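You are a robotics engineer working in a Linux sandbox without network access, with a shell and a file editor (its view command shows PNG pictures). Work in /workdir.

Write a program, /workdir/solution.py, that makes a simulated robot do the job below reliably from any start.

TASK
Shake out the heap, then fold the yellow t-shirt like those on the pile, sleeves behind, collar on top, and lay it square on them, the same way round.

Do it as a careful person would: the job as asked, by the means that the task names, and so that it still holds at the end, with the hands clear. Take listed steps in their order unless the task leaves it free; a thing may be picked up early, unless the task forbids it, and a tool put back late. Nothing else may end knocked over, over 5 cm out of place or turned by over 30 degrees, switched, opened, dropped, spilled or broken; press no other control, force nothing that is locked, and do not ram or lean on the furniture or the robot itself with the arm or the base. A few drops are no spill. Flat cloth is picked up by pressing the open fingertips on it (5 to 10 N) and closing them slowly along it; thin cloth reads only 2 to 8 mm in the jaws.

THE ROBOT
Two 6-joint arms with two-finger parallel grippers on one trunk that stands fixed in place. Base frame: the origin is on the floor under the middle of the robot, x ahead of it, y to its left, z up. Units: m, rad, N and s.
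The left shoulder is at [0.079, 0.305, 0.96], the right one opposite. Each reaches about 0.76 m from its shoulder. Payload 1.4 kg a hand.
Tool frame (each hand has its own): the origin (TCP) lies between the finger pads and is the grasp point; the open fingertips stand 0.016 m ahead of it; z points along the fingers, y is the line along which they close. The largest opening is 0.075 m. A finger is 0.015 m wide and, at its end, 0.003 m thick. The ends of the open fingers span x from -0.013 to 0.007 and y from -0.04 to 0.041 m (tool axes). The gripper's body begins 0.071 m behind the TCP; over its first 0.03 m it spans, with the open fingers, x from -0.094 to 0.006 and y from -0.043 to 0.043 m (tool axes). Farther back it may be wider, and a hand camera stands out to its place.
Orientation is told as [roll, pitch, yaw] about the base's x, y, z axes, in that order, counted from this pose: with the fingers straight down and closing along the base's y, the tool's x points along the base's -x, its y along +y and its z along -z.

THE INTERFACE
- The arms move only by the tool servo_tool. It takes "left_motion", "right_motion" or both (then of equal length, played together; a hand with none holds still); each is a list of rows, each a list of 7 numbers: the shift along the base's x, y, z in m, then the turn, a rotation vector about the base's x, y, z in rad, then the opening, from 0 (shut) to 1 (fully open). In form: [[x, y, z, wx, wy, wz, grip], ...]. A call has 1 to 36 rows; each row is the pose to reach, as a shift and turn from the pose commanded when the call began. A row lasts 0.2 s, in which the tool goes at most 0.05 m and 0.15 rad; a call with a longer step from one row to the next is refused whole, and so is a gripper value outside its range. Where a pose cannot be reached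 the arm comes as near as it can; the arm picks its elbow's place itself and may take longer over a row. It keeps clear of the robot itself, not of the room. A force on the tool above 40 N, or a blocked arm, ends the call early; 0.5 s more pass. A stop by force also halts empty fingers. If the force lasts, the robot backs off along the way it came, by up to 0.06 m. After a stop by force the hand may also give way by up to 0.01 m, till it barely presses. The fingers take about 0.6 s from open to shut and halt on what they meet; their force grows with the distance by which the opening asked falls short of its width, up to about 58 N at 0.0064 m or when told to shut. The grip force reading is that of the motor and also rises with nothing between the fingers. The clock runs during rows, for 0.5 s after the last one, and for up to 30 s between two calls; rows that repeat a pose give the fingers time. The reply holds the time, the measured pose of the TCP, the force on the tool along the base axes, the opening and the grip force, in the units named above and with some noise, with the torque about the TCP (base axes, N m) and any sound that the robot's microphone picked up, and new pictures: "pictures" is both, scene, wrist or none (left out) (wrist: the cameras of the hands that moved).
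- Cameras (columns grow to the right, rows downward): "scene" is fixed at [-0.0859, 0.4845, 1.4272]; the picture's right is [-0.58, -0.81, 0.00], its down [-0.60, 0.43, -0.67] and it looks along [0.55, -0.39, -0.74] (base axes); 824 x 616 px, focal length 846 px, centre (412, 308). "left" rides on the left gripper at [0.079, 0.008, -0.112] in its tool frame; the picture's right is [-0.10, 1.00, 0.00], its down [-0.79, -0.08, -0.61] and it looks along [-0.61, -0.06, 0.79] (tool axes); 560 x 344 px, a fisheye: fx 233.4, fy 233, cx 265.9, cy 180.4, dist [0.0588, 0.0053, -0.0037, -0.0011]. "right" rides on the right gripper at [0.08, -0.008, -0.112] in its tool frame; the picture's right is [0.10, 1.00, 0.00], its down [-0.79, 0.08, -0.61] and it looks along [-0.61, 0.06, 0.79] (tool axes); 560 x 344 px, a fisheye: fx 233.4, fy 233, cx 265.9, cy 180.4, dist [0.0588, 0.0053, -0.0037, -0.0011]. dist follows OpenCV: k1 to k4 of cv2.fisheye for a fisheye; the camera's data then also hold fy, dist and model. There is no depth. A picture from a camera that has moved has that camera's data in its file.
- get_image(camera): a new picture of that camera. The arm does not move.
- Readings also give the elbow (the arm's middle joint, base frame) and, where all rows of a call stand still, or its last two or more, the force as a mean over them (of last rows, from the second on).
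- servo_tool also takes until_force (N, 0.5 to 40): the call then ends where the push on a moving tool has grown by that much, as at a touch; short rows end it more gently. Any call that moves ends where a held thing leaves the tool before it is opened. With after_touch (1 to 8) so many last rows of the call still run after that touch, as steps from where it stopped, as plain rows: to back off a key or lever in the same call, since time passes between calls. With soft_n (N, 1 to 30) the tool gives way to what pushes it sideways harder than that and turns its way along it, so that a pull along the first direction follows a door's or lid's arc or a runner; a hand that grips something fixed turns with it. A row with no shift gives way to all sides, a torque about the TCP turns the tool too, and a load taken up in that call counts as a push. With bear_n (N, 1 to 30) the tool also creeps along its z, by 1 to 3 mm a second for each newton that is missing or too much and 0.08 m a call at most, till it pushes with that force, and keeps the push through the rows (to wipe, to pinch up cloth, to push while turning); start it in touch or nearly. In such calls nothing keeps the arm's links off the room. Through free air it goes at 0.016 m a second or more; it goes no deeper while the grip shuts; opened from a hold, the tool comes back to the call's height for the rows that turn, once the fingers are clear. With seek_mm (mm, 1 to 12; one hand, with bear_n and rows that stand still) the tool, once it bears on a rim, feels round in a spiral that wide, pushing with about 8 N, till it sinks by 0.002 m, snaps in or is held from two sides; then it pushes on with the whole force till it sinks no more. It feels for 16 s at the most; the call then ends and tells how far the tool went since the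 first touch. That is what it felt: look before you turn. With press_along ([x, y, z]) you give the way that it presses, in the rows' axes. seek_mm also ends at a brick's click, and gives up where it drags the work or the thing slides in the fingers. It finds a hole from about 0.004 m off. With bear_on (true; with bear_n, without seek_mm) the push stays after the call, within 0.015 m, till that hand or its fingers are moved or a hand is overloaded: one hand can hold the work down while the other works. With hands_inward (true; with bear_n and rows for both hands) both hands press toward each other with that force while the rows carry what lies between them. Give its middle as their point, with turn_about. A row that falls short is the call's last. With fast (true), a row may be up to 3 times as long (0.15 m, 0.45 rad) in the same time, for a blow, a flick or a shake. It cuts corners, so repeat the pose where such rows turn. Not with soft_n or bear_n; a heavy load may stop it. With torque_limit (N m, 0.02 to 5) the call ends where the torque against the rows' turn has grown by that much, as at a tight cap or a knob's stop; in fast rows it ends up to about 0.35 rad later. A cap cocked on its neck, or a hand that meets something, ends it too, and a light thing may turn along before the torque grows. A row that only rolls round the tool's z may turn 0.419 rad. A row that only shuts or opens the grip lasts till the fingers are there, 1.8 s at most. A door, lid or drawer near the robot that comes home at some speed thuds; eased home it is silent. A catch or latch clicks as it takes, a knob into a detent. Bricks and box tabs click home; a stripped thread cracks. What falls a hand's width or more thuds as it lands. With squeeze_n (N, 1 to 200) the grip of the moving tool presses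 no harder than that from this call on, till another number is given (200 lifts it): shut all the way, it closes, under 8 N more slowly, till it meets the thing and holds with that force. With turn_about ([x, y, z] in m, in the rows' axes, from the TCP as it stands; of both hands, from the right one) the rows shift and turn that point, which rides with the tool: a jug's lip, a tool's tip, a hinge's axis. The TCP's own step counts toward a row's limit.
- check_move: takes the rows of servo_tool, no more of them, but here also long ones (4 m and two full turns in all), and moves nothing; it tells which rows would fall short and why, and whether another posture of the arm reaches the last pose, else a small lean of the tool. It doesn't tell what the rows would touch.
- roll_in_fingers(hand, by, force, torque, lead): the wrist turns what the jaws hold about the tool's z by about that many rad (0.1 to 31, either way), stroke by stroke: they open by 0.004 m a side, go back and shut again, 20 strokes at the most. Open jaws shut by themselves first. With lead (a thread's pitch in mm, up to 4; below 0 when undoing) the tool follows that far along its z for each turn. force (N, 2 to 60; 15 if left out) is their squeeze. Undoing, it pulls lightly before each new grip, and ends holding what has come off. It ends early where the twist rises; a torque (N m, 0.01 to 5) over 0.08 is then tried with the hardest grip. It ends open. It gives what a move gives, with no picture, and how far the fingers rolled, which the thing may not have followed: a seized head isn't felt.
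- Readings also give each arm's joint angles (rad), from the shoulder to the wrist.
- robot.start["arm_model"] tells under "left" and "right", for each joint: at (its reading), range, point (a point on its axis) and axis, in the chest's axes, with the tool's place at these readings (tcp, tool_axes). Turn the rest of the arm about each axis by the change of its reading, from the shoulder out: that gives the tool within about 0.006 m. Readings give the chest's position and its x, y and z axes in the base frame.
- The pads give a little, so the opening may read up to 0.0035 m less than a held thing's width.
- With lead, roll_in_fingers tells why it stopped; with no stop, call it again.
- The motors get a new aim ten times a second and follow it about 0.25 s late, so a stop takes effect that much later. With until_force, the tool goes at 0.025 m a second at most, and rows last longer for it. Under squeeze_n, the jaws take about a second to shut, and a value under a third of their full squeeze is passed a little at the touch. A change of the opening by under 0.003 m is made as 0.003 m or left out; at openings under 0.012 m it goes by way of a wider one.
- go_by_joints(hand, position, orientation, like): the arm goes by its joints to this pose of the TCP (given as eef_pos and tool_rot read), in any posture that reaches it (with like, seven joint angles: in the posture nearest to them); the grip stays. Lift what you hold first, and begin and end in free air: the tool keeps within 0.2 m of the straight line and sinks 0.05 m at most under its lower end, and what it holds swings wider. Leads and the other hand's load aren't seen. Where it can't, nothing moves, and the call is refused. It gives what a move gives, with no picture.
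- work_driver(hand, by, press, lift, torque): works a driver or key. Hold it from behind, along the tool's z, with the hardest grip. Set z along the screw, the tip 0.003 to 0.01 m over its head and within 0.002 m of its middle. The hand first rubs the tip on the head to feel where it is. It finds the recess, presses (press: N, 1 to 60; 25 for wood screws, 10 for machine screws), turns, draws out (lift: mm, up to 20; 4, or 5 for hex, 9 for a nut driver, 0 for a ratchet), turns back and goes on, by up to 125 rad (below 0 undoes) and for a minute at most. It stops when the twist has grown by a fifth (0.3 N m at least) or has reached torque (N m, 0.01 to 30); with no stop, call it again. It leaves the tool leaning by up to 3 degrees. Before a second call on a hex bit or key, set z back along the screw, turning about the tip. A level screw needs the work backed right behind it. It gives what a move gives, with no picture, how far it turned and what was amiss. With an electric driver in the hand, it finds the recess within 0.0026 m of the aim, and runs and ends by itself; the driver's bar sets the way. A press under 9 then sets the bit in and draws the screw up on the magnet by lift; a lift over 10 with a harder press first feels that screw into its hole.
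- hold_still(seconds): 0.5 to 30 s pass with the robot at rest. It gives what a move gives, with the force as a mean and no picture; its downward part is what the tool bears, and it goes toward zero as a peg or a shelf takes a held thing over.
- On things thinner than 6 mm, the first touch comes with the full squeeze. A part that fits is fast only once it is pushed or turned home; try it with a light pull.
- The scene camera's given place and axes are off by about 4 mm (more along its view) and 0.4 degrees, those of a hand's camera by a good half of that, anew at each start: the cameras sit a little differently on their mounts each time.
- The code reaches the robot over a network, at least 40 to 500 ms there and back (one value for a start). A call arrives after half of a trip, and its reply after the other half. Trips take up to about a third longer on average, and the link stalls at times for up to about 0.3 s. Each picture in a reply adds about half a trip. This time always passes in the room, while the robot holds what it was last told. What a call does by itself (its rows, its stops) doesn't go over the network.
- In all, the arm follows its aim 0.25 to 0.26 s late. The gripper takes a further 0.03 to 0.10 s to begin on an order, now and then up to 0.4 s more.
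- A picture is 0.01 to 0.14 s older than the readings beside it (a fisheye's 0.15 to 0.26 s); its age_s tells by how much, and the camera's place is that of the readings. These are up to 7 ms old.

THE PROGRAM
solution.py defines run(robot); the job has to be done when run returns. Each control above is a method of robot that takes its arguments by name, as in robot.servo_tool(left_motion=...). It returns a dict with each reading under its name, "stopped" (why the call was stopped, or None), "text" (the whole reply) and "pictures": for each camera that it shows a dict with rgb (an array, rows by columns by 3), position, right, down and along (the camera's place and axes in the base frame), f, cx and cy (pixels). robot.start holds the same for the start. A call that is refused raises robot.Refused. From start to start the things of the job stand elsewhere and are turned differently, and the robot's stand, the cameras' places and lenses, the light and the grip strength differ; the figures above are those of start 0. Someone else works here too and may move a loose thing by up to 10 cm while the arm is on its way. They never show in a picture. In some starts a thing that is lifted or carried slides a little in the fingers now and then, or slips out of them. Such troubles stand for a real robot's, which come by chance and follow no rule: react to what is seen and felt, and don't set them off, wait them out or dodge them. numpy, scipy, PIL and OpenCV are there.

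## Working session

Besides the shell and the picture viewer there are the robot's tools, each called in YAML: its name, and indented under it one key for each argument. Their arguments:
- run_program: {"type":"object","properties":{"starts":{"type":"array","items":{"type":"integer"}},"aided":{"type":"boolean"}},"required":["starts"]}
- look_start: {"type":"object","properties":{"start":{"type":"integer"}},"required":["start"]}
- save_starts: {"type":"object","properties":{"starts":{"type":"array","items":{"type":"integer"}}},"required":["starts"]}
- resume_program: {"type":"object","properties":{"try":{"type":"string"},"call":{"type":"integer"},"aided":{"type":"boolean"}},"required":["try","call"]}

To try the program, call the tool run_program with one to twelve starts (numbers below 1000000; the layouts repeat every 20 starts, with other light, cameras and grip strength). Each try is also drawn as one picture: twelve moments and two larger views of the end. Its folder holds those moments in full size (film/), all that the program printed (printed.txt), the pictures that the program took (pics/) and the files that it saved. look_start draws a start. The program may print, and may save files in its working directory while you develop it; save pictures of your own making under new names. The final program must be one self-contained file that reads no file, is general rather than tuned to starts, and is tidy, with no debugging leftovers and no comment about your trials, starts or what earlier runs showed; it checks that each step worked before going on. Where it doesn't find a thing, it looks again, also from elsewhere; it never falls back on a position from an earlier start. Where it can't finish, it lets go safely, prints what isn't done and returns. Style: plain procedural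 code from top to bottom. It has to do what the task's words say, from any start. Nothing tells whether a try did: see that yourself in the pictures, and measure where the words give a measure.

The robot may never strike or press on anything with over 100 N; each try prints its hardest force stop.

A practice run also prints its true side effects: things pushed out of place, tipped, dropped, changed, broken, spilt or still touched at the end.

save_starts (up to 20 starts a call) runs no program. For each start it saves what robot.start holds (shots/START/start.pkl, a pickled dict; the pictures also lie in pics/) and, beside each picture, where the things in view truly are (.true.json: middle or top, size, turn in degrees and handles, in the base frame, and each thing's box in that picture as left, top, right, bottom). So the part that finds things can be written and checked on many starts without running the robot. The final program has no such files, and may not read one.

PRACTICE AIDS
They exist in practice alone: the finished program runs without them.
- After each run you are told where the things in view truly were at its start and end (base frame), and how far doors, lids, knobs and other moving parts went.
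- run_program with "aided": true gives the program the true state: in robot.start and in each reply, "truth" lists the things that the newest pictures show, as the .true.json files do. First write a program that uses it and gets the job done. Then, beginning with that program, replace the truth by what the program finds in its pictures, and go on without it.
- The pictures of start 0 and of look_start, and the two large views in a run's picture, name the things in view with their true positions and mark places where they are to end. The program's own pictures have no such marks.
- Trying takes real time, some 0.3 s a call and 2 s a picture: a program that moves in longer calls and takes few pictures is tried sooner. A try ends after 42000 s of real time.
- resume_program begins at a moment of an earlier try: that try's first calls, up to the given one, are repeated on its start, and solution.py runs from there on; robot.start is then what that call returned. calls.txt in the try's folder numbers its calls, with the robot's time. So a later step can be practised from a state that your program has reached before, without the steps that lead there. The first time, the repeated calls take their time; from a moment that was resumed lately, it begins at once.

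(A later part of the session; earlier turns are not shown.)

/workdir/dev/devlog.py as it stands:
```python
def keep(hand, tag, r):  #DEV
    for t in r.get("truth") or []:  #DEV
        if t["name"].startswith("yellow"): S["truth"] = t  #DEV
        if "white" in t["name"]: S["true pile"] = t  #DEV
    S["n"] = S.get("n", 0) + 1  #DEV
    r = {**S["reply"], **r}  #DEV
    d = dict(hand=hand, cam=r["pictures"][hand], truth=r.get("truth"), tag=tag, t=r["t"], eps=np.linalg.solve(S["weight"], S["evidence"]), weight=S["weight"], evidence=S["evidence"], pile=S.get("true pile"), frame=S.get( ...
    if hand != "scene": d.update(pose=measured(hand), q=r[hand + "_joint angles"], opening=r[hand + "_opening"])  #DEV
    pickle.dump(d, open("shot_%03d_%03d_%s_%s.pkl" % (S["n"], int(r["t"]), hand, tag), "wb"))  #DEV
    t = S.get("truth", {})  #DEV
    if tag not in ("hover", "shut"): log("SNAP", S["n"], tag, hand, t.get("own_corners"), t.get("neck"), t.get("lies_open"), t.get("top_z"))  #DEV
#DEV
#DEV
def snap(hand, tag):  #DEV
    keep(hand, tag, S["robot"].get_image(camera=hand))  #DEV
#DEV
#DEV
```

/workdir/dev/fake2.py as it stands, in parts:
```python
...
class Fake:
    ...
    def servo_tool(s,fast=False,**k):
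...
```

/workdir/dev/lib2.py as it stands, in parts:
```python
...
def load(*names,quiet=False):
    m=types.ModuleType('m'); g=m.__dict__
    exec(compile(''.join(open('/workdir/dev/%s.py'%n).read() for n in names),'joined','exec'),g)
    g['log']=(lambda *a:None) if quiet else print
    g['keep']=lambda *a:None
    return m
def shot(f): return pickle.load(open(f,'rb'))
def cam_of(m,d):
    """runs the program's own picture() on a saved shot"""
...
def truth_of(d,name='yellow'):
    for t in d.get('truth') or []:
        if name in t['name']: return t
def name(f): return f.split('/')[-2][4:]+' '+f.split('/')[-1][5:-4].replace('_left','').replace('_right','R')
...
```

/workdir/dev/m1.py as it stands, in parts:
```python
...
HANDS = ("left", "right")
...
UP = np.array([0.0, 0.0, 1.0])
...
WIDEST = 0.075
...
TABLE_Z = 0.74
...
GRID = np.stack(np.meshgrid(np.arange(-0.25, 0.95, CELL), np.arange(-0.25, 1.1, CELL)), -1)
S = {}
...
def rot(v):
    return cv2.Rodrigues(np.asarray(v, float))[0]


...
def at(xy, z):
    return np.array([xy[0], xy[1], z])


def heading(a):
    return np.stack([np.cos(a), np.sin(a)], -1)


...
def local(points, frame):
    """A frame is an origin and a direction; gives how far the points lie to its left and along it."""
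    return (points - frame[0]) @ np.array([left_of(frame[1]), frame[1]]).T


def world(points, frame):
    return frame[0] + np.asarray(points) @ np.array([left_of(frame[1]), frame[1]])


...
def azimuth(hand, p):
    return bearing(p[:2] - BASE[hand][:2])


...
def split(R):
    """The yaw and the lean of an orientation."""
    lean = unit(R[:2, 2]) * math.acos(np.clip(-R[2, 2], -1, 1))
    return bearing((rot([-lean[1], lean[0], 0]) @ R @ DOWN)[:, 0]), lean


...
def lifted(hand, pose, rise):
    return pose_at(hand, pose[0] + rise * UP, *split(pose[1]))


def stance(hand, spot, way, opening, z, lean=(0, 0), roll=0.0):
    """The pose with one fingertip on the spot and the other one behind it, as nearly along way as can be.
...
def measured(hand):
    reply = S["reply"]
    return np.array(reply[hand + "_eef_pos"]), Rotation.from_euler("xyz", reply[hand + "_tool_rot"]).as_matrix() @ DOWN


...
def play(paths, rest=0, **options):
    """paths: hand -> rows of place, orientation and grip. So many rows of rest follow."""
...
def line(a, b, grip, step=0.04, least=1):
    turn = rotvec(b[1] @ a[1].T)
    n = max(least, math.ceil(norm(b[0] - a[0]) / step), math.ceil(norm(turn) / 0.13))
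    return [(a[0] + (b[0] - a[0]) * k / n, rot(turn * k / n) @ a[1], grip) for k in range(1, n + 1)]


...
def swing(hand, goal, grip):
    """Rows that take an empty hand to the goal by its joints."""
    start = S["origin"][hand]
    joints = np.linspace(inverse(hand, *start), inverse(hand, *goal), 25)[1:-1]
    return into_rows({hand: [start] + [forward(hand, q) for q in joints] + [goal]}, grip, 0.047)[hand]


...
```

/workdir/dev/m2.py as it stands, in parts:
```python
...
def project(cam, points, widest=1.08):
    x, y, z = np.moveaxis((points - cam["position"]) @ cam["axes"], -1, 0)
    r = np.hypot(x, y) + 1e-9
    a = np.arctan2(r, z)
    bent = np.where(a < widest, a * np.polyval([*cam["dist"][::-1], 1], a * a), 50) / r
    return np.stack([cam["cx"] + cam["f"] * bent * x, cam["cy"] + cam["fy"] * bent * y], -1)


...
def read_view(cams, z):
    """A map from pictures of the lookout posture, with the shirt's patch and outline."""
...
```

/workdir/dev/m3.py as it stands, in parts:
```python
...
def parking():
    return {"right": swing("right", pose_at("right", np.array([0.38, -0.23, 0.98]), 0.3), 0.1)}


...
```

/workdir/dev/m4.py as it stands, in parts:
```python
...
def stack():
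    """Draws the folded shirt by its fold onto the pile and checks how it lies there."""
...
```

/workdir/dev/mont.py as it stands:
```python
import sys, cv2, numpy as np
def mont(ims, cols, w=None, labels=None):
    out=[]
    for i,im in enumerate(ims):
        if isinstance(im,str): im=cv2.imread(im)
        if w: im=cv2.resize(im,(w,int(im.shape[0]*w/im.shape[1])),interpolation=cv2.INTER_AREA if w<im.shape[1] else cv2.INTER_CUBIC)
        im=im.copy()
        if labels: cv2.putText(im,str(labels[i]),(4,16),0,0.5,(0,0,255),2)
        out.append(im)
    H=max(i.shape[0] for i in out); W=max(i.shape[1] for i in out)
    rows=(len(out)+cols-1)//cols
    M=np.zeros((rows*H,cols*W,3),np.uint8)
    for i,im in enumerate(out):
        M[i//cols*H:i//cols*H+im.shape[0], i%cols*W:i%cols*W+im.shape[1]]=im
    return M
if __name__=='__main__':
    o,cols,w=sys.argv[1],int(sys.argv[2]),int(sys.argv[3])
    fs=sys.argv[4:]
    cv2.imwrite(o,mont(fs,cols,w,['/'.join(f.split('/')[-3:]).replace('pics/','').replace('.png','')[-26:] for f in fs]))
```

```bash
cd /workdir; cat > dev/zoom.py <<'E'
import sys; sys.path.insert(0,'/workdir/dev')
from lib2 import *
# usage: zoom.py cols scale files : top view turned so that the shirt's usual axis points up
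m=load('m1','m2',quiet=True); ims=[]
cols,scale=int(sys.argv[1]),float(sys.argv[2]); fs=sys.argv[3:]
for f in fs:
    d=shot(f); cam=cam_of(m,d); turn=np.linalg.solve(m.S['weight'],m.S['evidence'])
    v=m.read_view([cam],0.746); c=m.GRID[v['patch']].mean(0)
    fr=d.get('frame') or (c,m.heading(-0.35)); fr=(c,fr[1])
    st=0.001/scale
    g=m.world(np.stack(np.meshgrid(np.arange(0.27,-0.27,-st),np.arange(0.27,-0.27,-st)),-1),fr)
    pts=(np.dstack([g,np.full(g.shape[:2],0.746)])-cam['tcp'])@m.rot(cam['axes']@turn)+cam['tcp']
    pix=m.project(cam,pts).astype(np.float32)
    im=cv2.remap(cam['rgb'],pix[...,0],pix[...,1],cv2.INTER_CUBIC)[...,::-1].astype(np.float32)
    im=np.clip(im*(200/np.percentile(im[...,2],95)),0,255).astype(np.uint8).copy()
    t=truth_of(d)
    if t:
        for i,k in enumerate(t['own_corners']+[t['neck']]):
            u,w=m.local(np.array(k[:2]),fr); cv2.circle(im,(int((0.27-u)/st),int((0.27-w)/st)),2,(0,0,255),-1)
    ims.append(im)
cv2.imwrite('/workdir/view/a.png',mont(ims,cols,None,[name(f) for f in fs]))
E
python3 dev/zoom.py 4 0.8 runs/019_start{0,3,5,8}/shot_*after_hem* runs/013_start10/shot_{216,237,256,274}*
```

```text
(no output)
```

View /workdir/view/a.png

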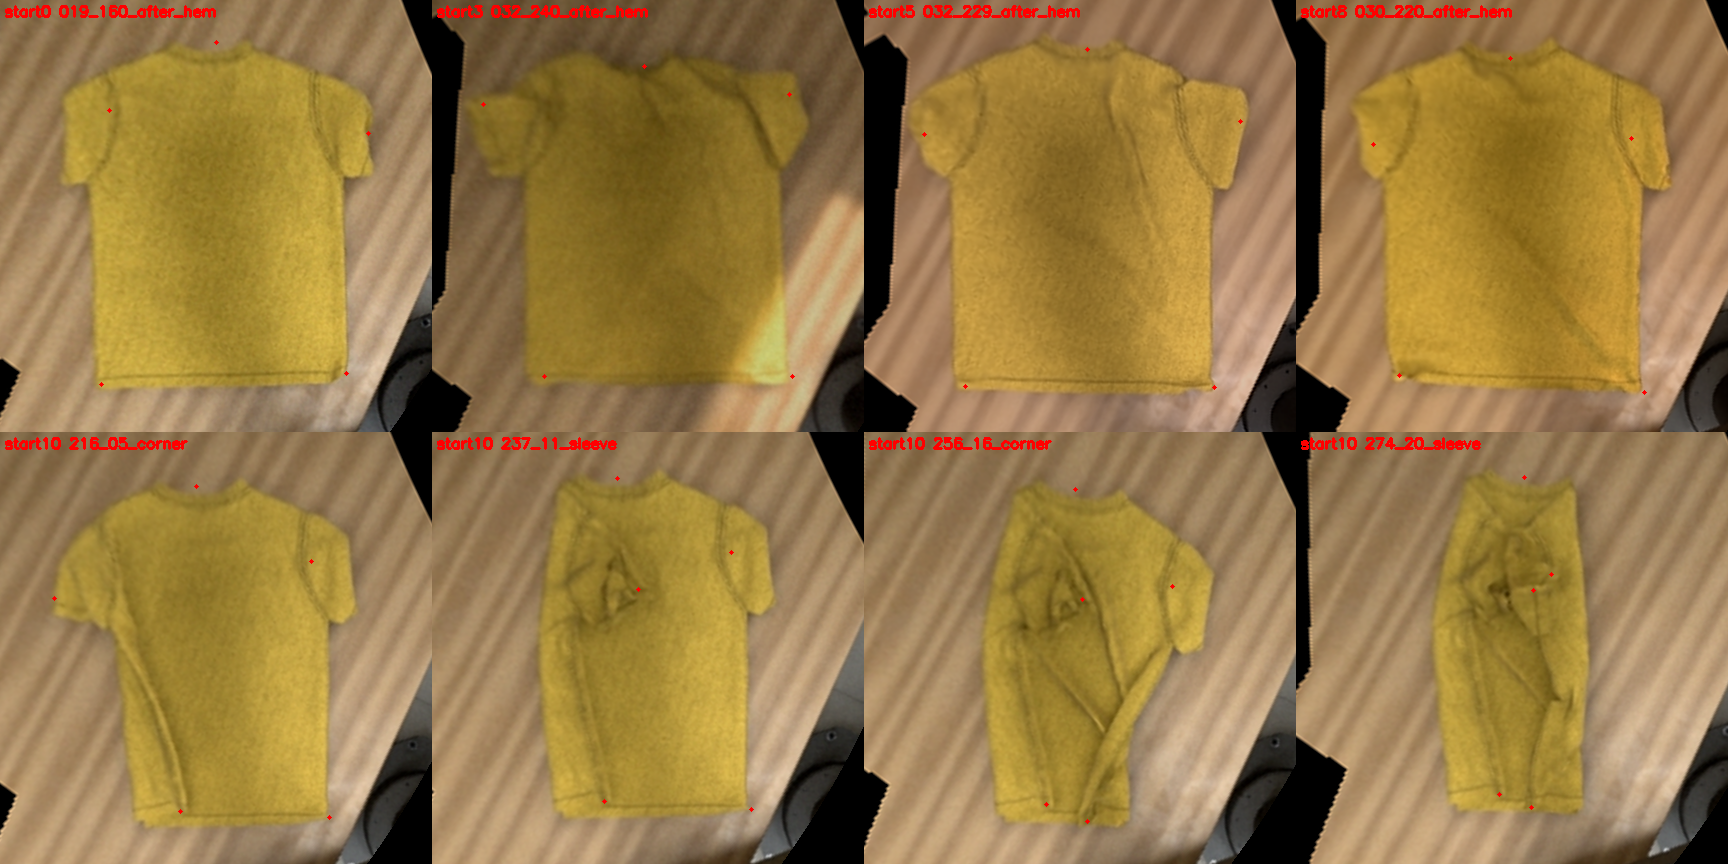

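```bash
cd /workdir; cat dev/mk.sh; cat dev/ed.py; cat > dev/x_pinch.py <<'E'


def run(robot):
    S.update(robot=robot, reply=robot.start, grip={h: 1.0 for h in HANDS}, pile=None, weight=np.eye(3) / 0.05 ** 2, evidence=np.zeros(3))
    S["origin"] = {h: measured(h) for h in HANDS}
    out = open("probe.txt", "w")
    grip = 0.04 / WIDEST
    play(parking())
    h = "left"
    for spot, way in (((0.47, 0.13), heading(1.15)), ((0.62, 0.43), heading(-1.34))):
        p, R, axis = stance(h, np.array(spot), way, 0.04, TABLE_Z)
        a3 = at(axis, 0)
        play({h: swing(h, lifted(h, (p, R), 0.14), grip)})
        print("PLACE", spot, split(R), file=out)

        def call(name, rows, **kw):
            t = S["reply"]["t"]
            r = S["reply"] = robot.servo_tool(left_motion=[[*map(float, d), 0, 0, 0, float(g)] for d, g in rows], **kw)
            m = measured(h)
            d = m[0] - p
            print("  %-9s dt %.1f extra %.1f along %5.1f out %5.1f z %5.1f dip %.3f F %s open %.4f %s" % (name, r["t"] - t, r["t"] - t - 0.2 * len(rows) - 0.5, 1000 * d @ a3, 1000 * d[:2] @ heading(azimuth(h, p)), 1000 * d[2], (m[1] @ R.T @ a3)[2], r["left_force"], r["left_opening"], (r["stopped"] or "")[:60]), file=out, flush=True)
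            S["origin"][h] = m

        z = R[:, 2]
        for v in range(6):
            play({h: line(measured(h), (p + 0.03 * UP, R), grip, 0.04, least=2) + line((p + 0.03 * UP, R), (p - 0.008 * z, R), grip, 0.025, least=2)})
            print(" V", v, file=out)
            if v == 0:
                call("old", [(0.012 * z + a3 * 0.02 * s, grip * (1 - c)) for s, c in ((0, 0), (0, 0), (0, 0), (0.5, 0.25), (0.75, 0.5), (1, 0.75), (1, 1))], bear_n=5)
            if v == 1:
                call("bear3", [(0.008 * z, grip)] * 6, bear_n=3)
                call("close", [(a3 * 0.006 * k, grip * (1 - k / 4)) for k in (1, 2, 3, 4)])
            if v == 2:
                call("one3", [(0.008 * z, grip)] * 7 + [(0.008 * z + a3 * 0.012 * k, grip * (1 - k / 2)) for k in (1, 2)], bear_n=3)
            if v == 3:
                call("touch", [(0.005 * k * z, grip) for k in range(1, 7)], until_force=4)
                call("close", [(a3 * 0.006 * k + 0.002 * z, grip * (1 - k / 4)) for k in (1, 2, 3, 4)])
            if v == 4:
                call("pos-5", [(-0.004 * k * UP, grip) for k in (1, 2, 3)])
                call("pos-10", [(-0.005 * UP, grip)])
                call("pos-15", [(-0.005 * UP, grip)])
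                call("close", [(a3 * 0.006 * k, grip * (1 - k / 4)) for k in (1, 2, 3, 4)])
            if v == 5:
                call("bear5", [(0.008 * z, grip)] * 6, bear_n=5)
                call("closeb5", [(a3 * 0.006 * k, grip * (1 - k / 4)) for k in (1, 2, 3, 4)], bear_n=5)
            call("up", [(0.015 * UP, grip), (0.03 * UP, grip)])
E
cp solution.py dev/sol019.py; cat dev/m1.py dev/m2.py dev/devlog.py dev/m3.py dev/x_pinch.py > solution.py; python3 -c "import ast;ast.parse(open('/workdir/solution.py').read())"
```

```text
#!/bin/bash
cd /workdir/dev; f=""; for n in m1 m2 devlog m3 m4 "$@"; do f="$f $n.py"; done; cat $f > ../solution.py
def sub(p,a,b,n=1):
    p='/workdir/dev/%s.py'%p
    s=open(p).read(); assert s.count(a)>=1,(p,a); assert n==0 or s.count(a)==1,('many',p,a); open(p,'w').write(s.replace(a,b))
def between(p,a,b,new):
    p='/workdir/dev/%s.py'%p
    s=open(p).read(); i=s.index(a); j=s.index(b,i+1) if b else len(s); open(p,'w').write(s[:i]+new+s[j:])
```

run_program:
  starts: [1,5,9,10]

```text
start 1: the program ran to its end; ended at 75 s after 51 calls; force stops 0; side effects: none; picture: runs/020_start1/film.png
truly, at the start (base frame, m): yellow t-shirt middle [0.314, 0.372, 0.767], its own corners (two of the hem, then the upper outer ends) [[0.301, 0.428, 0.742], [0.244, 0.367, 0.742], [0.228, 0.327, 0.741], [0.363, 0.45, 0.741]], the middle of its top edge [0.335, 0.27, 0.749], 20% lying open; folded white t-shirt middle [0.046, 0.622, 0.771], turned -60.0 degrees; folded blue t-shirt middle [0.053, 0.629, 0.75], turned -62.0 degrees
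truly, at the end (base frame, m): yellow t-shirt middle [0.314, 0.372, 0.767], its own corners (two of the hem, then the upper outer ends) [[0.301, 0.428, 0.742], [0.244, 0.367, 0.742], [0.228, 0.327, 0.741], [0.363, 0.45, 0.741]], the middle of its top edge [0.335, 0.27, 0.749], 20% lying open

start 5: the program ran to its end; ended at 76 s after 51 calls; force stops 0; side effects: none; picture: runs/020_start5/film.png
truly, at the start (base frame, m): yellow t-shirt middle [0.315, 0.372, 0.767], its own corners (two of the hem, then the upper outer ends) [[0.305, 0.428, 0.742], [0.244, 0.371, 0.742], [0.226, 0.332, 0.741], [0.368, 0.447, 0.741]], the middle of its top edge [0.33, 0.269, 0.749], 21% lying open
truly, at the end (base frame, m): yellow t-shirt middle [0.315, 0.372, 0.767], its own corners (two of the hem, then the upper outer ends) [[0.305, 0.428, 0.742], [0.244, 0.371, 0.742], [0.226, 0.332, 0.741], [0.368, 0.447, 0.741]], the middle of its top edge [0.33, 0.269, 0.749], 21% lying open

start 9: the program ran to its end; ended at 71 s after 51 calls; force stops 0; side effects: none; picture: runs/020_start9/film.png
truly, at the start (base frame, m): yellow t-shirt middle [0.33, 0.357, 0.767], its own corners (two of the hem, then the upper outer ends) [[0.386, 0.367, 0.742], [0.328, 0.427, 0.742], [0.289, 0.446, 0.741], [0.405, 0.305, 0.741]], the middle of its top edge [0.226, 0.341, 0.749], 20% lying open
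truly, at the end (base frame, m): yellow t-shirt middle [0.33, 0.357, 0.767], its own corners (two of the hem, then the upper outer ends) [[0.386, 0.367, 0.742], [0.328, 0.427, 0.742], [0.289, 0.446, 0.741], [0.405, 0.305, 0.741]], the middle of its top edge [0.226, 0.341, 0.749], 20% lying open

start 10: the program ran to its end; ended at 75 s after 51 calls; force stops 0; side effects: none; picture: runs/020_start10/film.png
truly, at the start (base frame, m): yellow t-shirt middle [0.326, 0.348, 0.767], its own corners (two of the hem, then the upper outer ends) [[0.378, 0.322, 0.742], [0.368, 0.405, 0.742], [0.347, 0.444, 0.741], [0.355, 0.261, 0.741]], the middle of its top edge [0.234, 0.397, 0.749], 20% lying open; folded white t-shirt middle [0.048, 0.572, 0.771], turned -40.0 degrees; folded blue t-shirt middle [0.05, 0.586, 0.75], turned -42.0 degrees
truly, at the end (base frame, m): yellow t-shirt middle [0.326, 0.348, 0.767], its own corners (two of the hem, then the upper outer ends) [[0.378, 0.322, 0.742], [0.368, 0.405, 0.742], [0.347, 0.444, 0.741], [0.355, 0.261, 0.741]], the middle of its top edge [0.234, 0.397, 0.749], 20% lying open
```

```bash
cd /workdir; for s in 1 5 9 10; do echo "== $s"; cat runs/020_start$s/probe.txt; done
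```

```text
== 1
PLACE (0.47, 0.13) (-0.4207963267948962, array([0.016, 0.037]))
 V 0
  old       dt 2.2 extra 0.3 along   8.6 out  -0.2 z  -0.4 dip -0.049 F [-6.9, -1.7, 7.9] open 0.0000 
  up        dt 1.1 extra 0.2 along  22.2 out  -0.6 z  21.4 dip 0.002 F [7.1, -1.0, -3.6] open 0.0402 
 V 1
  bear3     dt 1.8 extra 0.1 along  -0.3 out  -0.5 z   1.4 dip 0.002 F [2.6, -1.6, 6.7] open 0.0402 
  close     dt 1.5 extra 0.2 along  17.5 out  -0.7 z   0.1 dip -0.019 F [5.5, -5.8, 4.1] open 0.0000 
  up        dt 1.1 extra 0.2 along  23.6 out  -2.1 z  25.9 dip -0.005 F [2.8, -1.3, -2.8] open 0.0402 
 V 2
  one3      dt 2.5 extra 0.2 along  13.2 out   1.3 z   0.3 dip -0.040 F [6.0, -7.1, 5.0] open 0.0000 
  up        dt 1.1 extra 0.2 along  22.7 out  -0.3 z  24.9 dip 0.002 F [0.2, -0.2, -2.8] open 0.0402 
 V 3
  touch     dt 1.3 extra -0.4 along   2.2 out   0.0 z   6.7 dip -0.000 F [-0.4, 0.1, -1.5] open 0.0402 stopped in row 3 (left hand): the force on the tool changed 
  close     dt 1.5 extra 0.2 along  25.9 out   0.3 z   6.1 dip 0.005 F [1.6, -1.4, -1.1] open 0.0000 
  up        dt 1.1 extra 0.2 along  26.2 out  -1.3 z  32.4 dip 0.005 F [0.4, -0.9, -2.1] open 0.0402 
 V 4
  pos-5     dt 1.3 extra 0.2 along  -0.1 out   1.4 z   2.0 dip 0.005 F [-1.6, 1.1, 2.9] open 0.0402 
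  pos-10    dt 0.9 extra 0.2 along  -0.1 out   1.8 z   0.9 dip 0.005 F [-5.6, 3.4, 8.2] open 0.0398 
  pos-15    dt 0.8 extra 0.1 along  -0.0 out   1.4 z  -0.2 dip 0.005 F [-4.5, 2.9, 15.0] open 0.0398 
  close     dt 1.6 extra 0.3 along   4.3 out   1.2 z  -1.7 dip -0.078 F [-2.7, -5.9, 14.0] open 0.0000 
  up        dt 1.1 extra 0.2 along  22.0 out   0.5 z  16.2 dip -0.007 F [-4.4, 1.7, -0.8] open 0.0402 
 V 5
  bear5     dt 1.9 extra 0.2 along   1.5 out  -0.7 z   1.0 dip 0.002 F [1.3, -1.6, 8.0] open 0.0402 
  closeb5   dt 1.5 extra 0.2 along   7.0 out  -0.9 z  -0.2 dip -0.070 F [4.1, -9.9, 6.8] open 0.0000 
  up        dt 1.1 extra 0.2 along  24.7 out  -1.9 z  23.4 dip 0.004 F [1.2, -0.3, -3.4] open 0.0402 
PLACE (0.62, 0.43) (0.23890576506640737, array([0.398, 0.055]))
 V 0
  old       dt 2.0 extra 0.1 along  10.6 out  -4.7 z   2.9 dip -0.045 F [5.5, 5.1, 9.1] open 0.0000 
  up        dt 1.3 extra 0.4 along  19.4 out  -0.2 z  27.1 dip -0.010 F [-9.8, -2.1, -0.2] open 0.0402 
 V 1
  bear3     dt 1.9 extra 0.2 along   3.1 out  -5.0 z   3.9 dip 0.006 F [-8.1, -2.9, 8.2] open 0.0402 
  close     dt 1.4 extra 0.1 along   7.6 out  -3.4 z   3.8 dip -0.066 F [4.8, 7.9, 6.4] open 0.0000 
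  up        dt 1.1 extra 0.2 along  25.7 out  -1.5 z  27.5 dip 0.001 F [-1.0, -0.3, -1.2] open 0.0402 
 V 2
  one3      dt 2.5 extra 0.2 along   3.6 out  -2.0 z   4.1 dip -0.079 F [7.2, 9.1, 6.0] open 0.0000 
  up        dt 1.1 extra 0.2 along  23.2 out  -1.3 z  28.7 dip 0.001 F [-4.9, -0.4, -2.8] open 0.0402 
 V 3
  touch     dt 1.1 extra -0.6 along   2.1 out  -5.5 z   6.8 dip 0.010 F [11.3, 3.2, -0.9] open 0.0402 stopped in row 2 (left hand): the force on the tool changed 
  close     dt 1.4 extra 0.1 along  25.4 out  -3.3 z   8.1 dip 0.014 F [-10.5, -2.5, 0.8] open 0.0000 
  up        dt 1.1 extra 0.2 along  26.0 out  -4.8 z  32.9 dip 0.013 F [-1.6, -0.6, -4.0] open 0.0402 
 V 4
  pos-5     dt 1.2 extra 0.1 along   0.2 out  -3.7 z   4.5 dip -0.001 F [8.2, 1.8, 7.9] open 0.0398 
  pos-10    dt 0.9 extra 0.2 along   0.2 out  -4.1 z   2.9 dip -0.001 F [6.9, 2.0, 12.7] open 0.0398 
  pos-15    dt 0.9 extra 0.2 along   0.4 out  -4.4 z   1.4 dip -0.001 F [-10.6, -2.8, 18.1] open 0.0398 
  close     dt 1.5 extra 0.2 along   7.5 out  -3.9 z   0.8 dip -0.066 F [-11.1, 3.6, 17.0] open 0.0000 
  up        dt 1.0 extra 0.1 along  21.2 out  -4.8 z  13.9 dip -0.016 F [-0.5, -0.1, -2.1] open 0.0402 
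 V 5
  bear5     dt 1.8 extra 0.1 along   2.5 out   1.0 z   4.0 dip 0.012 F [-10.5, -3.1, 8.3] open 0.0402 
  closeb5   dt 1.5 extra 0.2 along   8.1 out   2.4 z   3.4 dip -0.061 F [6.4, 6.9, 7.3] open 0.0000 
  up        dt 1.1 extra 0.2 along  24.5 out   1.1 z  25.5 dip 0.001 F [-3.0, -0.1, -3.6] open 0.0402 
== 5
PLACE (0.47, 0.13) (-0.4207963267948962, array([0.016, 0.037]))
 V 0
  old       dt 2.1 extra 0.2 along  12.5 out  -1.6 z  -1.5 dip -0.033 F [-1.1, -2.4, 7.0] open 0.0000 
  up        dt 1.1 extra 0.2 along  18.5 out  -2.0 z  20.3 dip -0.005 F [-0.4, -0.9, -1.6] open 0.0400 
 V 1
  bear3     dt 1.9 extra 0.2 along   1.9 out   0.3 z  -0.5 dip 0.006 F [-2.2, 1.0, 5.5] open 0.0400 
  close     dt 1.5 extra 0.2 along  12.1 out   0.0 z  -1.2 dip -0.052 F [-8.9, -1.5, 6.0] open 0.0000 
  up        dt 1.1 extra 0.2 along  24.5 out  -0.3 z  23.2 dip 0.002 F [1.0, -0.5, -2.6] open 0.0400 
 V 2
  one3      dt 2.5 extra 0.2 along  14.0 out   0.0 z  -1.1 dip -0.045 F [0.8, -6.1, 5.3] open 0.0000 
  up        dt 1.2 extra 0.3 along  24.9 out  -0.4 z  23.9 dip -0.000 F [6.2, -2.9, -3.5] open 0.0400 
 V 3
  touch     dt 1.0 extra -0.7 along   1.0 out   0.0 z  10.6 dip 0.002 F [2.0, -1.4, -0.7] open 0.0400 stopped in row 2 (left hand): the force on the tool changed 
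  close     dt 1.5 extra 0.2 along  24.1 out  -1.1 z   9.8 dip 0.005 F [-4.9, 1.0, 0.7] open 0.0000 
  up        dt 1.1 extra 0.2 along  24.6 out  -0.0 z  38.2 dip 0.005 F [6.7, -3.3, -3.0] open 0.0400 
 V 4
  pos-5     dt 1.3 extra 0.2 along   0.1 out  -0.2 z   0.3 dip 0.004 F [1.1, 0.3, 3.1] open 0.0400 
  pos-10    dt 0.9 extra 0.2 along   0.7 out  -0.4 z  -0.9 dip 0.004 F [-1.1, 0.3, 9.0] open 0.0399 
  pos-15    dt 0.9 extra 0.2 along   0.1 out  -0.4 z  -2.1 dip 0.004 F [1.2, -0.2, 16.0] open 0.0399 
  close     dt 1.5 extra 0.2 along  12.0 out  -1.1 z  -2.5 dip -0.049 F [2.8, -5.7, 14.6] open 0.0000 
  up        dt 1.1 extra 0.2 along  21.5 out  -1.8 z  15.2 dip -0.005 F [0.3, 0.0, -1.5] open 0.0400 
 V 5
  bear5     dt 1.9 extra 0.2 along   2.1 out   1.0 z  -1.1 dip -0.003 F [5.3, -1.5, 7.6] open 0.0400 
  closeb5   dt 1.5 extra 0.2 along  12.5 out   0.4 z  -1.4 dip -0.054 F [5.6, -7.2, 7.5] open 0.0000 
  up        dt 1.1 extra 0.2 along  25.5 out  -0.0 z  21.9 dip -0.000 F [-3.2, 1.8, -2.0] open 0.0400 
PLACE (0.62, 0.43) (0.23890576506640737, array([0.398, 0.055]))
 V 0
  old       dt 2.1 extra 0.2 along   0.9 out  -3.5 z   3.4 dip -0.070 F [-11.1, 2.6, 9.8] open 0.0000 
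  up        dt 1.1 extra 0.2 along  17.2 out  -0.1 z  27.7 dip -0.001 F [-11.4, -2.5, 1.1] open 0.0400 
 V 1
  bear3     dt 1.9 extra 0.2 along   2.0 out  -6.6 z   4.8 dip 0.007 F [-6.5, -2.0, 8.0] open 0.0399 
  close     dt 1.5 extra 0.2 along   9.0 out  -3.9 z   4.5 dip -0.064 F [3.4, 5.8, 5.2] open 0.0000 
  up        dt 1.1 extra 0.2 along  24.2 out  -3.6 z  27.1 dip -0.008 F [-1.2, 0.3, -2.7] open 0.0400 
 V 2
  one3      dt 2.5 extra 0.2 along  10.7 out   0.2 z   4.6 dip -0.050 F [-11.9, 0.2, 4.7] open 0.0000 
  up        dt 1.1 extra 0.2 along  25.6 out  -0.1 z  28.5 dip 0.012 F [-2.8, -1.8, -2.4] open 0.0400 
 V 3
  touch     dt 1.2 extra -0.5 along   0.3 out  -2.9 z   7.3 dip 0.003 F [11.9, 3.4, 0.1] open 0.0400 stopped in row 3 (left hand): the force on the tool changed 
  close     dt 1.5 extra 0.2 along  21.9 out  -4.9 z   6.1 dip -0.009 F [-12.6, -2.6, 2.1] open 0.0000 
  up        dt 1.1 extra 0.2 along  22.9 out  -5.8 z  32.0 dip -0.007 F [-4.3, -1.3, -1.9] open 0.0400 
 V 4
  pos-5     dt 1.4 extra 0.3 along   1.4 out  -6.5 z   4.9 dip 0.005 F [6.8, 1.9, 10.6] open 0.0399 
  pos-10    dt 0.9 extra 0.2 along   1.2 out  -6.6 z   3.7 dip 0.005 F [4.0, 0.5, 15.2] open 0.0399 
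  pos-15    dt 0.9 extra 0.2 along   1.3 out  -7.0 z   2.2 dip 0.005 F [-10.6, -4.0, 18.4] open 0.0399 
  close     dt 1.5 extra 0.2 along  -0.6 out  -6.1 z   1.2 dip -0.092 F [-10.7, 6.1, 17.2] open 0.0000 
  up        dt 1.2 extra 0.3 along  23.2 out  -3.8 z  17.0 dip 0.002 F [9.0, 3.0, -2.2] open 0.0400 
 V 5
  bear5     dt 1.9 extra 0.2 along   1.9 out  -2.9 z   5.0 dip 0.005 F [7.7, 2.5, 10.3] open 0.0399 
  closeb5   dt 1.5 extra 0.2 along   9.4 out  -0.3 z   4.2 dip -0.057 F [0.7, 5.8, 6.0] open 0.0000 
  up        dt 1.1 extra 0.2 along  24.6 out  -0.7 z  28.2 dip 0.002 F [-10.5, -2.7, -0.8] open 0.0400 
== 9
PLACE (0.47, 0.13) (-0.4207963267948962, array([0.016, 0.037]))
 V 0
  old       dt 2.0 extra 0.1 along   7.0 out  -1.7 z  -1.0 dip -0.052 F [-7.8, -2.5, 7.2] open 0.0000 
  up        dt 0.9 extra -0.0 along  18.0 out  -2.1 z  22.4 dip 0.000 F [0.1, -0.8, -3.0] open 0.0399 
 V 1
  bear3     dt 1.8 extra 0.1 along   1.9 out   0.4 z   0.9 dip -0.000 F [4.9, -2.6, 6.6] open 0.0399 
  close     dt 1.3 extra -0.0 along  13.9 out   0.1 z  -0.4 dip -0.048 F [-6.5, -2.0, 4.2] open 0.0000 
  up        dt 1.0 extra 0.1 along  25.3 out  -0.5 z  25.3 dip 0.004 F [9.1, -5.6, -2.8] open 0.0399 
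 V 2
  one3      dt 2.4 extra 0.1 along  12.2 out  -0.0 z  -0.4 dip -0.052 F [-5.7, -1.2, 5.2] open 0.0000 
  up        dt 1.0 extra 0.1 along  23.8 out  -0.4 z  23.8 dip -0.009 F [-2.9, 1.0, -2.0] open 0.0399 
 V 3
  touch     dt 1.5 extra -0.2 along   0.4 out   0.4 z   2.2 dip 0.004 F [4.3, -1.4, 0.9] open 0.0399 stopped in row 4 (left hand): the force on the tool changed 
  close     dt 1.3 extra -0.0 along  23.2 out   0.9 z   0.9 dip 0.007 F [7.0, -4.8, 1.4] open 0.0000 
  up        dt 1.0 extra 0.1 along  26.0 out  -0.5 z  27.7 dip 0.016 F [1.3, -0.8, -3.4] open 0.0399 
 V 4
  pos-5     dt 1.2 extra 0.1 along   0.7 out  -0.2 z   1.3 dip 0.004 F [-4.6, 1.4, 4.8] open 0.0399 
  pos-10    dt 0.8 extra 0.1 along   0.8 out   0.0 z   0.3 dip 0.004 F [-1.4, 0.0, 10.8] open 0.0399 
  pos-15    dt 0.7 extra -0.0 along   0.2 out  -0.4 z  -0.7 dip -0.002 F [4.9, -2.1, 16.5] open 0.0399 
  close     dt 1.4 extra 0.1 along   7.0 out  -0.7 z  -2.0 dip -0.073 F [2.2, -8.7, 15.2] open 0.0000 
  up        dt 1.0 extra 0.1 along  21.6 out  -1.4 z  15.3 dip -0.014 F [0.4, -0.5, -3.1] open 0.0399 
 V 5
  bear5     dt 1.9 extra 0.2 along   1.7 out   1.5 z   1.0 dip 0.009 F [2.1, -0.8, 7.5] open 0.0399 
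  closeb5   dt 1.5 extra 0.2 along   9.0 out   1.0 z  -0.6 dip -0.063 F [-6.3, -3.8, 5.7] open 0.0000 
  up        dt 1.0 extra 0.1 along  24.5 out   0.5 z  23.2 dip 0.002 F [-1.0, 0.4, -1.6] open 0.0399 
PLACE (0.62, 0.43) (0.23890576506640737, array([0.398, 0.055]))
 V 0
  old       dt 2.0 extra 0.1 along   0.6 out  -6.0 z   3.6 dip -0.068 F [4.3, 6.5, 8.2] open 0.0000 
  up        dt 0.9 extra -0.0 along  18.4 out  -2.9 z  27.0 dip -0.007 F [-4.6, -0.6, -0.9] open 0.0399 
 V 1
  bear3     dt 1.8 extra 0.1 along   1.9 out  -5.2 z   5.2 dip 0.007 F [-5.9, -2.4, 7.8] open 0.0399 
  close     dt 1.3 extra -0.0 along  11.8 out  -1.0 z   4.4 dip -0.038 F [6.3, 6.2, 5.0] open 0.0000 
  up        dt 1.0 extra 0.1 along  25.7 out  -1.0 z  28.5 dip 0.013 F [10.9, 2.6, -2.0] open 0.0399 
 V 2
  one3      dt 2.7 extra 0.4 along  10.4 out   0.2 z   4.3 dip -0.061 F [-12.5, 1.4, 4.1] open 0.0000 
  up        dt 1.0 extra 0.1 along  22.2 out  -0.0 z  28.0 dip -0.006 F [6.8, 2.4, -1.9] open 0.0399 
 V 3
  touch     dt 1.0 extra -0.7 along   1.9 out  -3.5 z   7.9 dip 0.001 F [-4.2, -1.9, -0.5] open 0.0399 stopped in row 2 (left hand): the force on the tool changed 
  close     dt 1.3 extra 0.0 along  26.0 out  -3.6 z   6.3 dip 0.003 F [7.5, 1.1, -0.2] open 0.0000 
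  up        dt 1.4 extra 0.5 along  26.2 out  -1.8 z  36.9 dip 0.007 F [11.0, 3.5, -1.6] open 0.0399 
 V 4
  pos-5     dt 1.1 extra 0.0 along   0.4 out  -7.5 z   3.9 dip -0.001 F [-4.3, -0.4, 12.3] open 0.0399 
  pos-10    dt 0.8 extra 0.1 along   0.1 out  -7.9 z   2.5 dip -0.001 F [-8.3, -3.0, 17.2] open 0.0399 
  pos-15    dt 0.8 extra 0.1 along   0.1 out  -7.9 z   1.6 dip -0.001 F [-0.8, -0.4, 22.1] open 0.0399 
  close     dt 1.3 extra -0.0 along   1.6 out  -7.8 z   0.5 dip -0.088 F [-11.0, 4.0, 21.0] open 0.0000 
  up        dt 1.0 extra 0.1 along  21.5 out  -6.0 z  13.2 dip -0.011 F [8.1, 2.8, -2.9] open 0.0399 
 V 5
  bear5     dt 1.7 extra 0.0 along   2.1 out   0.3 z   5.3 dip 0.010 F [-11.1, -3.4, 8.1] open 0.0399 
  closeb5   dt 1.8 extra 0.5 along   6.4 out   1.4 z   3.9 dip -0.072 F [-11.4, 2.7, 7.4] open 0.0000 
  up        dt 1.0 extra 0.1 along  25.3 out   1.3 z  27.4 dip 0.001 F [14.5, 4.0, -1.6] open 0.0399 
== 10
PLACE (0.47, 0.13) (-0.4207963267948962, array([0.016, 0.037]))
 V 0
  old       dt 2.0 extra 0.1 along   5.0 out  -0.6 z  -0.3 dip -0.056 F [4.3, -7.2, 8.3] open 0.0000 
  up        dt 1.1 extra 0.2 along  18.0 out  -1.2 z  24.1 dip -0.002 F [7.0, -3.2, -2.3] open 0.0399 
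 V 1
  bear3     dt 1.9 extra 0.2 along   0.4 out  -1.0 z   1.0 dip 0.004 F [-1.6, 0.9, 7.1] open 0.0399 
  close     dt 1.4 extra 0.1 along  10.8 out  -0.1 z   0.0 dip -0.051 F [-7.2, -2.5, 5.8] open 0.0000 
  up        dt 1.1 extra 0.2 along  23.4 out  -1.2 z  24.2 dip -0.000 F [-2.7, -0.4, -3.6] open 0.0399 
 V 2
  one3      dt 3.0 extra 0.7 along  14.2 out   0.0 z   0.0 dip -0.036 F [1.4, -5.4, 5.2] open 0.0000 
  up        dt 1.0 extra 0.1 along  23.7 out  -0.8 z  24.8 dip -0.000 F [0.6, 0.6, -2.9] open 0.0399 
 V 3
  touch     dt 1.5 extra -0.2 along   1.9 out   0.2 z   1.9 dip 0.003 F [-0.1, 0.7, 1.1] open 0.0399 stopped in row 4 (left hand): the force on the tool changed 
  close     dt 1.5 extra 0.2 along  22.5 out  -0.6 z   0.3 dip -0.007 F [-2.6, -0.7, 3.0] open 0.0000 
  up        dt 1.1 extra 0.2 along  26.2 out  -0.5 z  26.5 dip 0.017 F [0.3, 0.3, -3.2] open 0.0399 
 V 4
  pos-5     dt 1.2 extra 0.1 along   0.6 out   0.8 z   1.5 dip -0.003 F [7.6, -2.9, 4.0] open 0.0399 
  pos-10    dt 0.9 extra 0.2 along   0.8 out   0.5 z   0.3 dip -0.003 F [-5.9, 2.9, 9.4] open 0.0399 
  pos-15    dt 0.9 extra 0.2 along   0.2 out  -0.0 z  -0.7 dip -0.005 F [-4.8, 1.8, 16.9] open 0.0399 
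  close     dt 1.4 extra 0.1 along   6.3 out   0.1 z  -1.6 dip -0.080 F [-4.9, -3.5, 16.7] open 0.0000 
  up        dt 1.1 extra 0.2 along  20.3 out  -0.8 z  15.3 dip -0.021 F [-1.7, 0.4, -2.4] open 0.0399 
 V 5
  bear5     dt 1.8 extra 0.1 along   2.2 out   1.1 z   0.7 dip 0.007 F [1.7, -1.7, 7.9] open 0.0399 
  closeb5   dt 1.5 extra 0.2 along   8.4 out   2.0 z  -0.3 dip -0.068 F [-5.6, -4.7, 6.4] open 0.0000 
  up        dt 1.1 extra 0.2 along  24.9 out   0.4 z  23.3 dip 0.004 F [-0.3, -0.1, -2.8] open 0.0399 
PLACE (0.62, 0.43) (0.23890576506640737, array([0.398, 0.055]))
 V 0
  old       dt 2.0 extra 0.1 along  13.2 out   5.0 z  -4.7 dip -0.025 F [6.4, 4.6, 2.4] open 0.0000 
  up        dt 1.1 extra 0.2 along  19.4 out   4.5 z  21.2 dip -0.008 F [6.9, 2.3, -2.3] open 0.0399 
 V 1
  bear3     dt 1.9 extra 0.2 along   1.3 out   1.9 z  -1.9 dip 0.005 F [-13.2, -3.1, 1.5] open 0.0399 
  close     dt 1.4 extra 0.1 along  25.5 out   2.2 z  -3.3 dip 0.008 F [-3.9, -0.5, -0.3] open 0.0000 
  up        dt 1.1 extra 0.2 along  25.3 out   1.2 z  23.2 dip 0.010 F [-6.7, -1.5, -2.3] open 0.0399 
 V 2
  one3      dt 2.5 extra 0.2 along  18.7 out   3.8 z  -4.1 dip -0.017 F [8.5, 4.1, 0.7] open 0.0000 
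  up        dt 1.1 extra 0.2 along  22.5 out   2.5 z  21.7 dip -0.009 F [0.5, 0.3, -2.8] open 0.0399 
 V 3
  touch     dt 1.1 extra -0.6 along   1.4 out  -1.5 z  11.3 dip 0.005 F [7.7, 2.0, -1.6] open 0.0399 stopped in row 2 (left hand): the force on the tool changed 
  close     dt 1.4 extra 0.1 along  25.1 out  -2.5 z  10.5 dip 0.010 F [-3.6, -0.3, -1.8] open 0.0000 
  up        dt 1.1 extra 0.2 along  25.9 out  -2.8 z  38.2 dip 0.012 F [1.2, 1.2, -1.7] open 0.0399 
 V 4
  pos-5     dt 1.3 extra 0.2 along  -0.7 out  -3.1 z  -1.1 dip -0.001 F [-2.8, -1.6, 1.2] open 0.0399 
  pos-10    dt 0.8 extra 0.1 along  -0.3 out  -3.0 z  -4.8 dip -0.001 F [-0.3, -0.8, 4.7] open 0.0399 
  pos-15    dt 0.9 extra 0.2 along  -0.5 out  -3.3 z  -5.9 dip -0.001 F [-9.0, -3.4, 9.7] open 0.0399 
  close     dt 1.5 extra 0.2 along   8.1 out  -2.2 z  -6.1 dip -0.067 F [-5.9, 2.7, 7.2] open 0.0000 
  up        dt 1.0 extra 0.1 along  20.1 out  -3.7 z  14.1 dip -0.012 F [0.3, 0.3, -3.2] open 0.0399 
 V 5
  bear5     dt 1.9 extra 0.2 along   3.8 out   2.8 z  -4.6 dip 0.006 F [-9.5, -3.1, 5.6] open 0.0399 
  closeb5   dt 1.4 extra 0.1 along  12.6 out   4.4 z  -5.3 dip -0.056 F [-10.6, 1.6, 4.4] open 0.0000 
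  up        dt 1.1 extra 0.2 along  25.6 out   3.5 z  18.6 dip -0.000 F [-5.4, -1.5, -0.7] open 0.0399 
```

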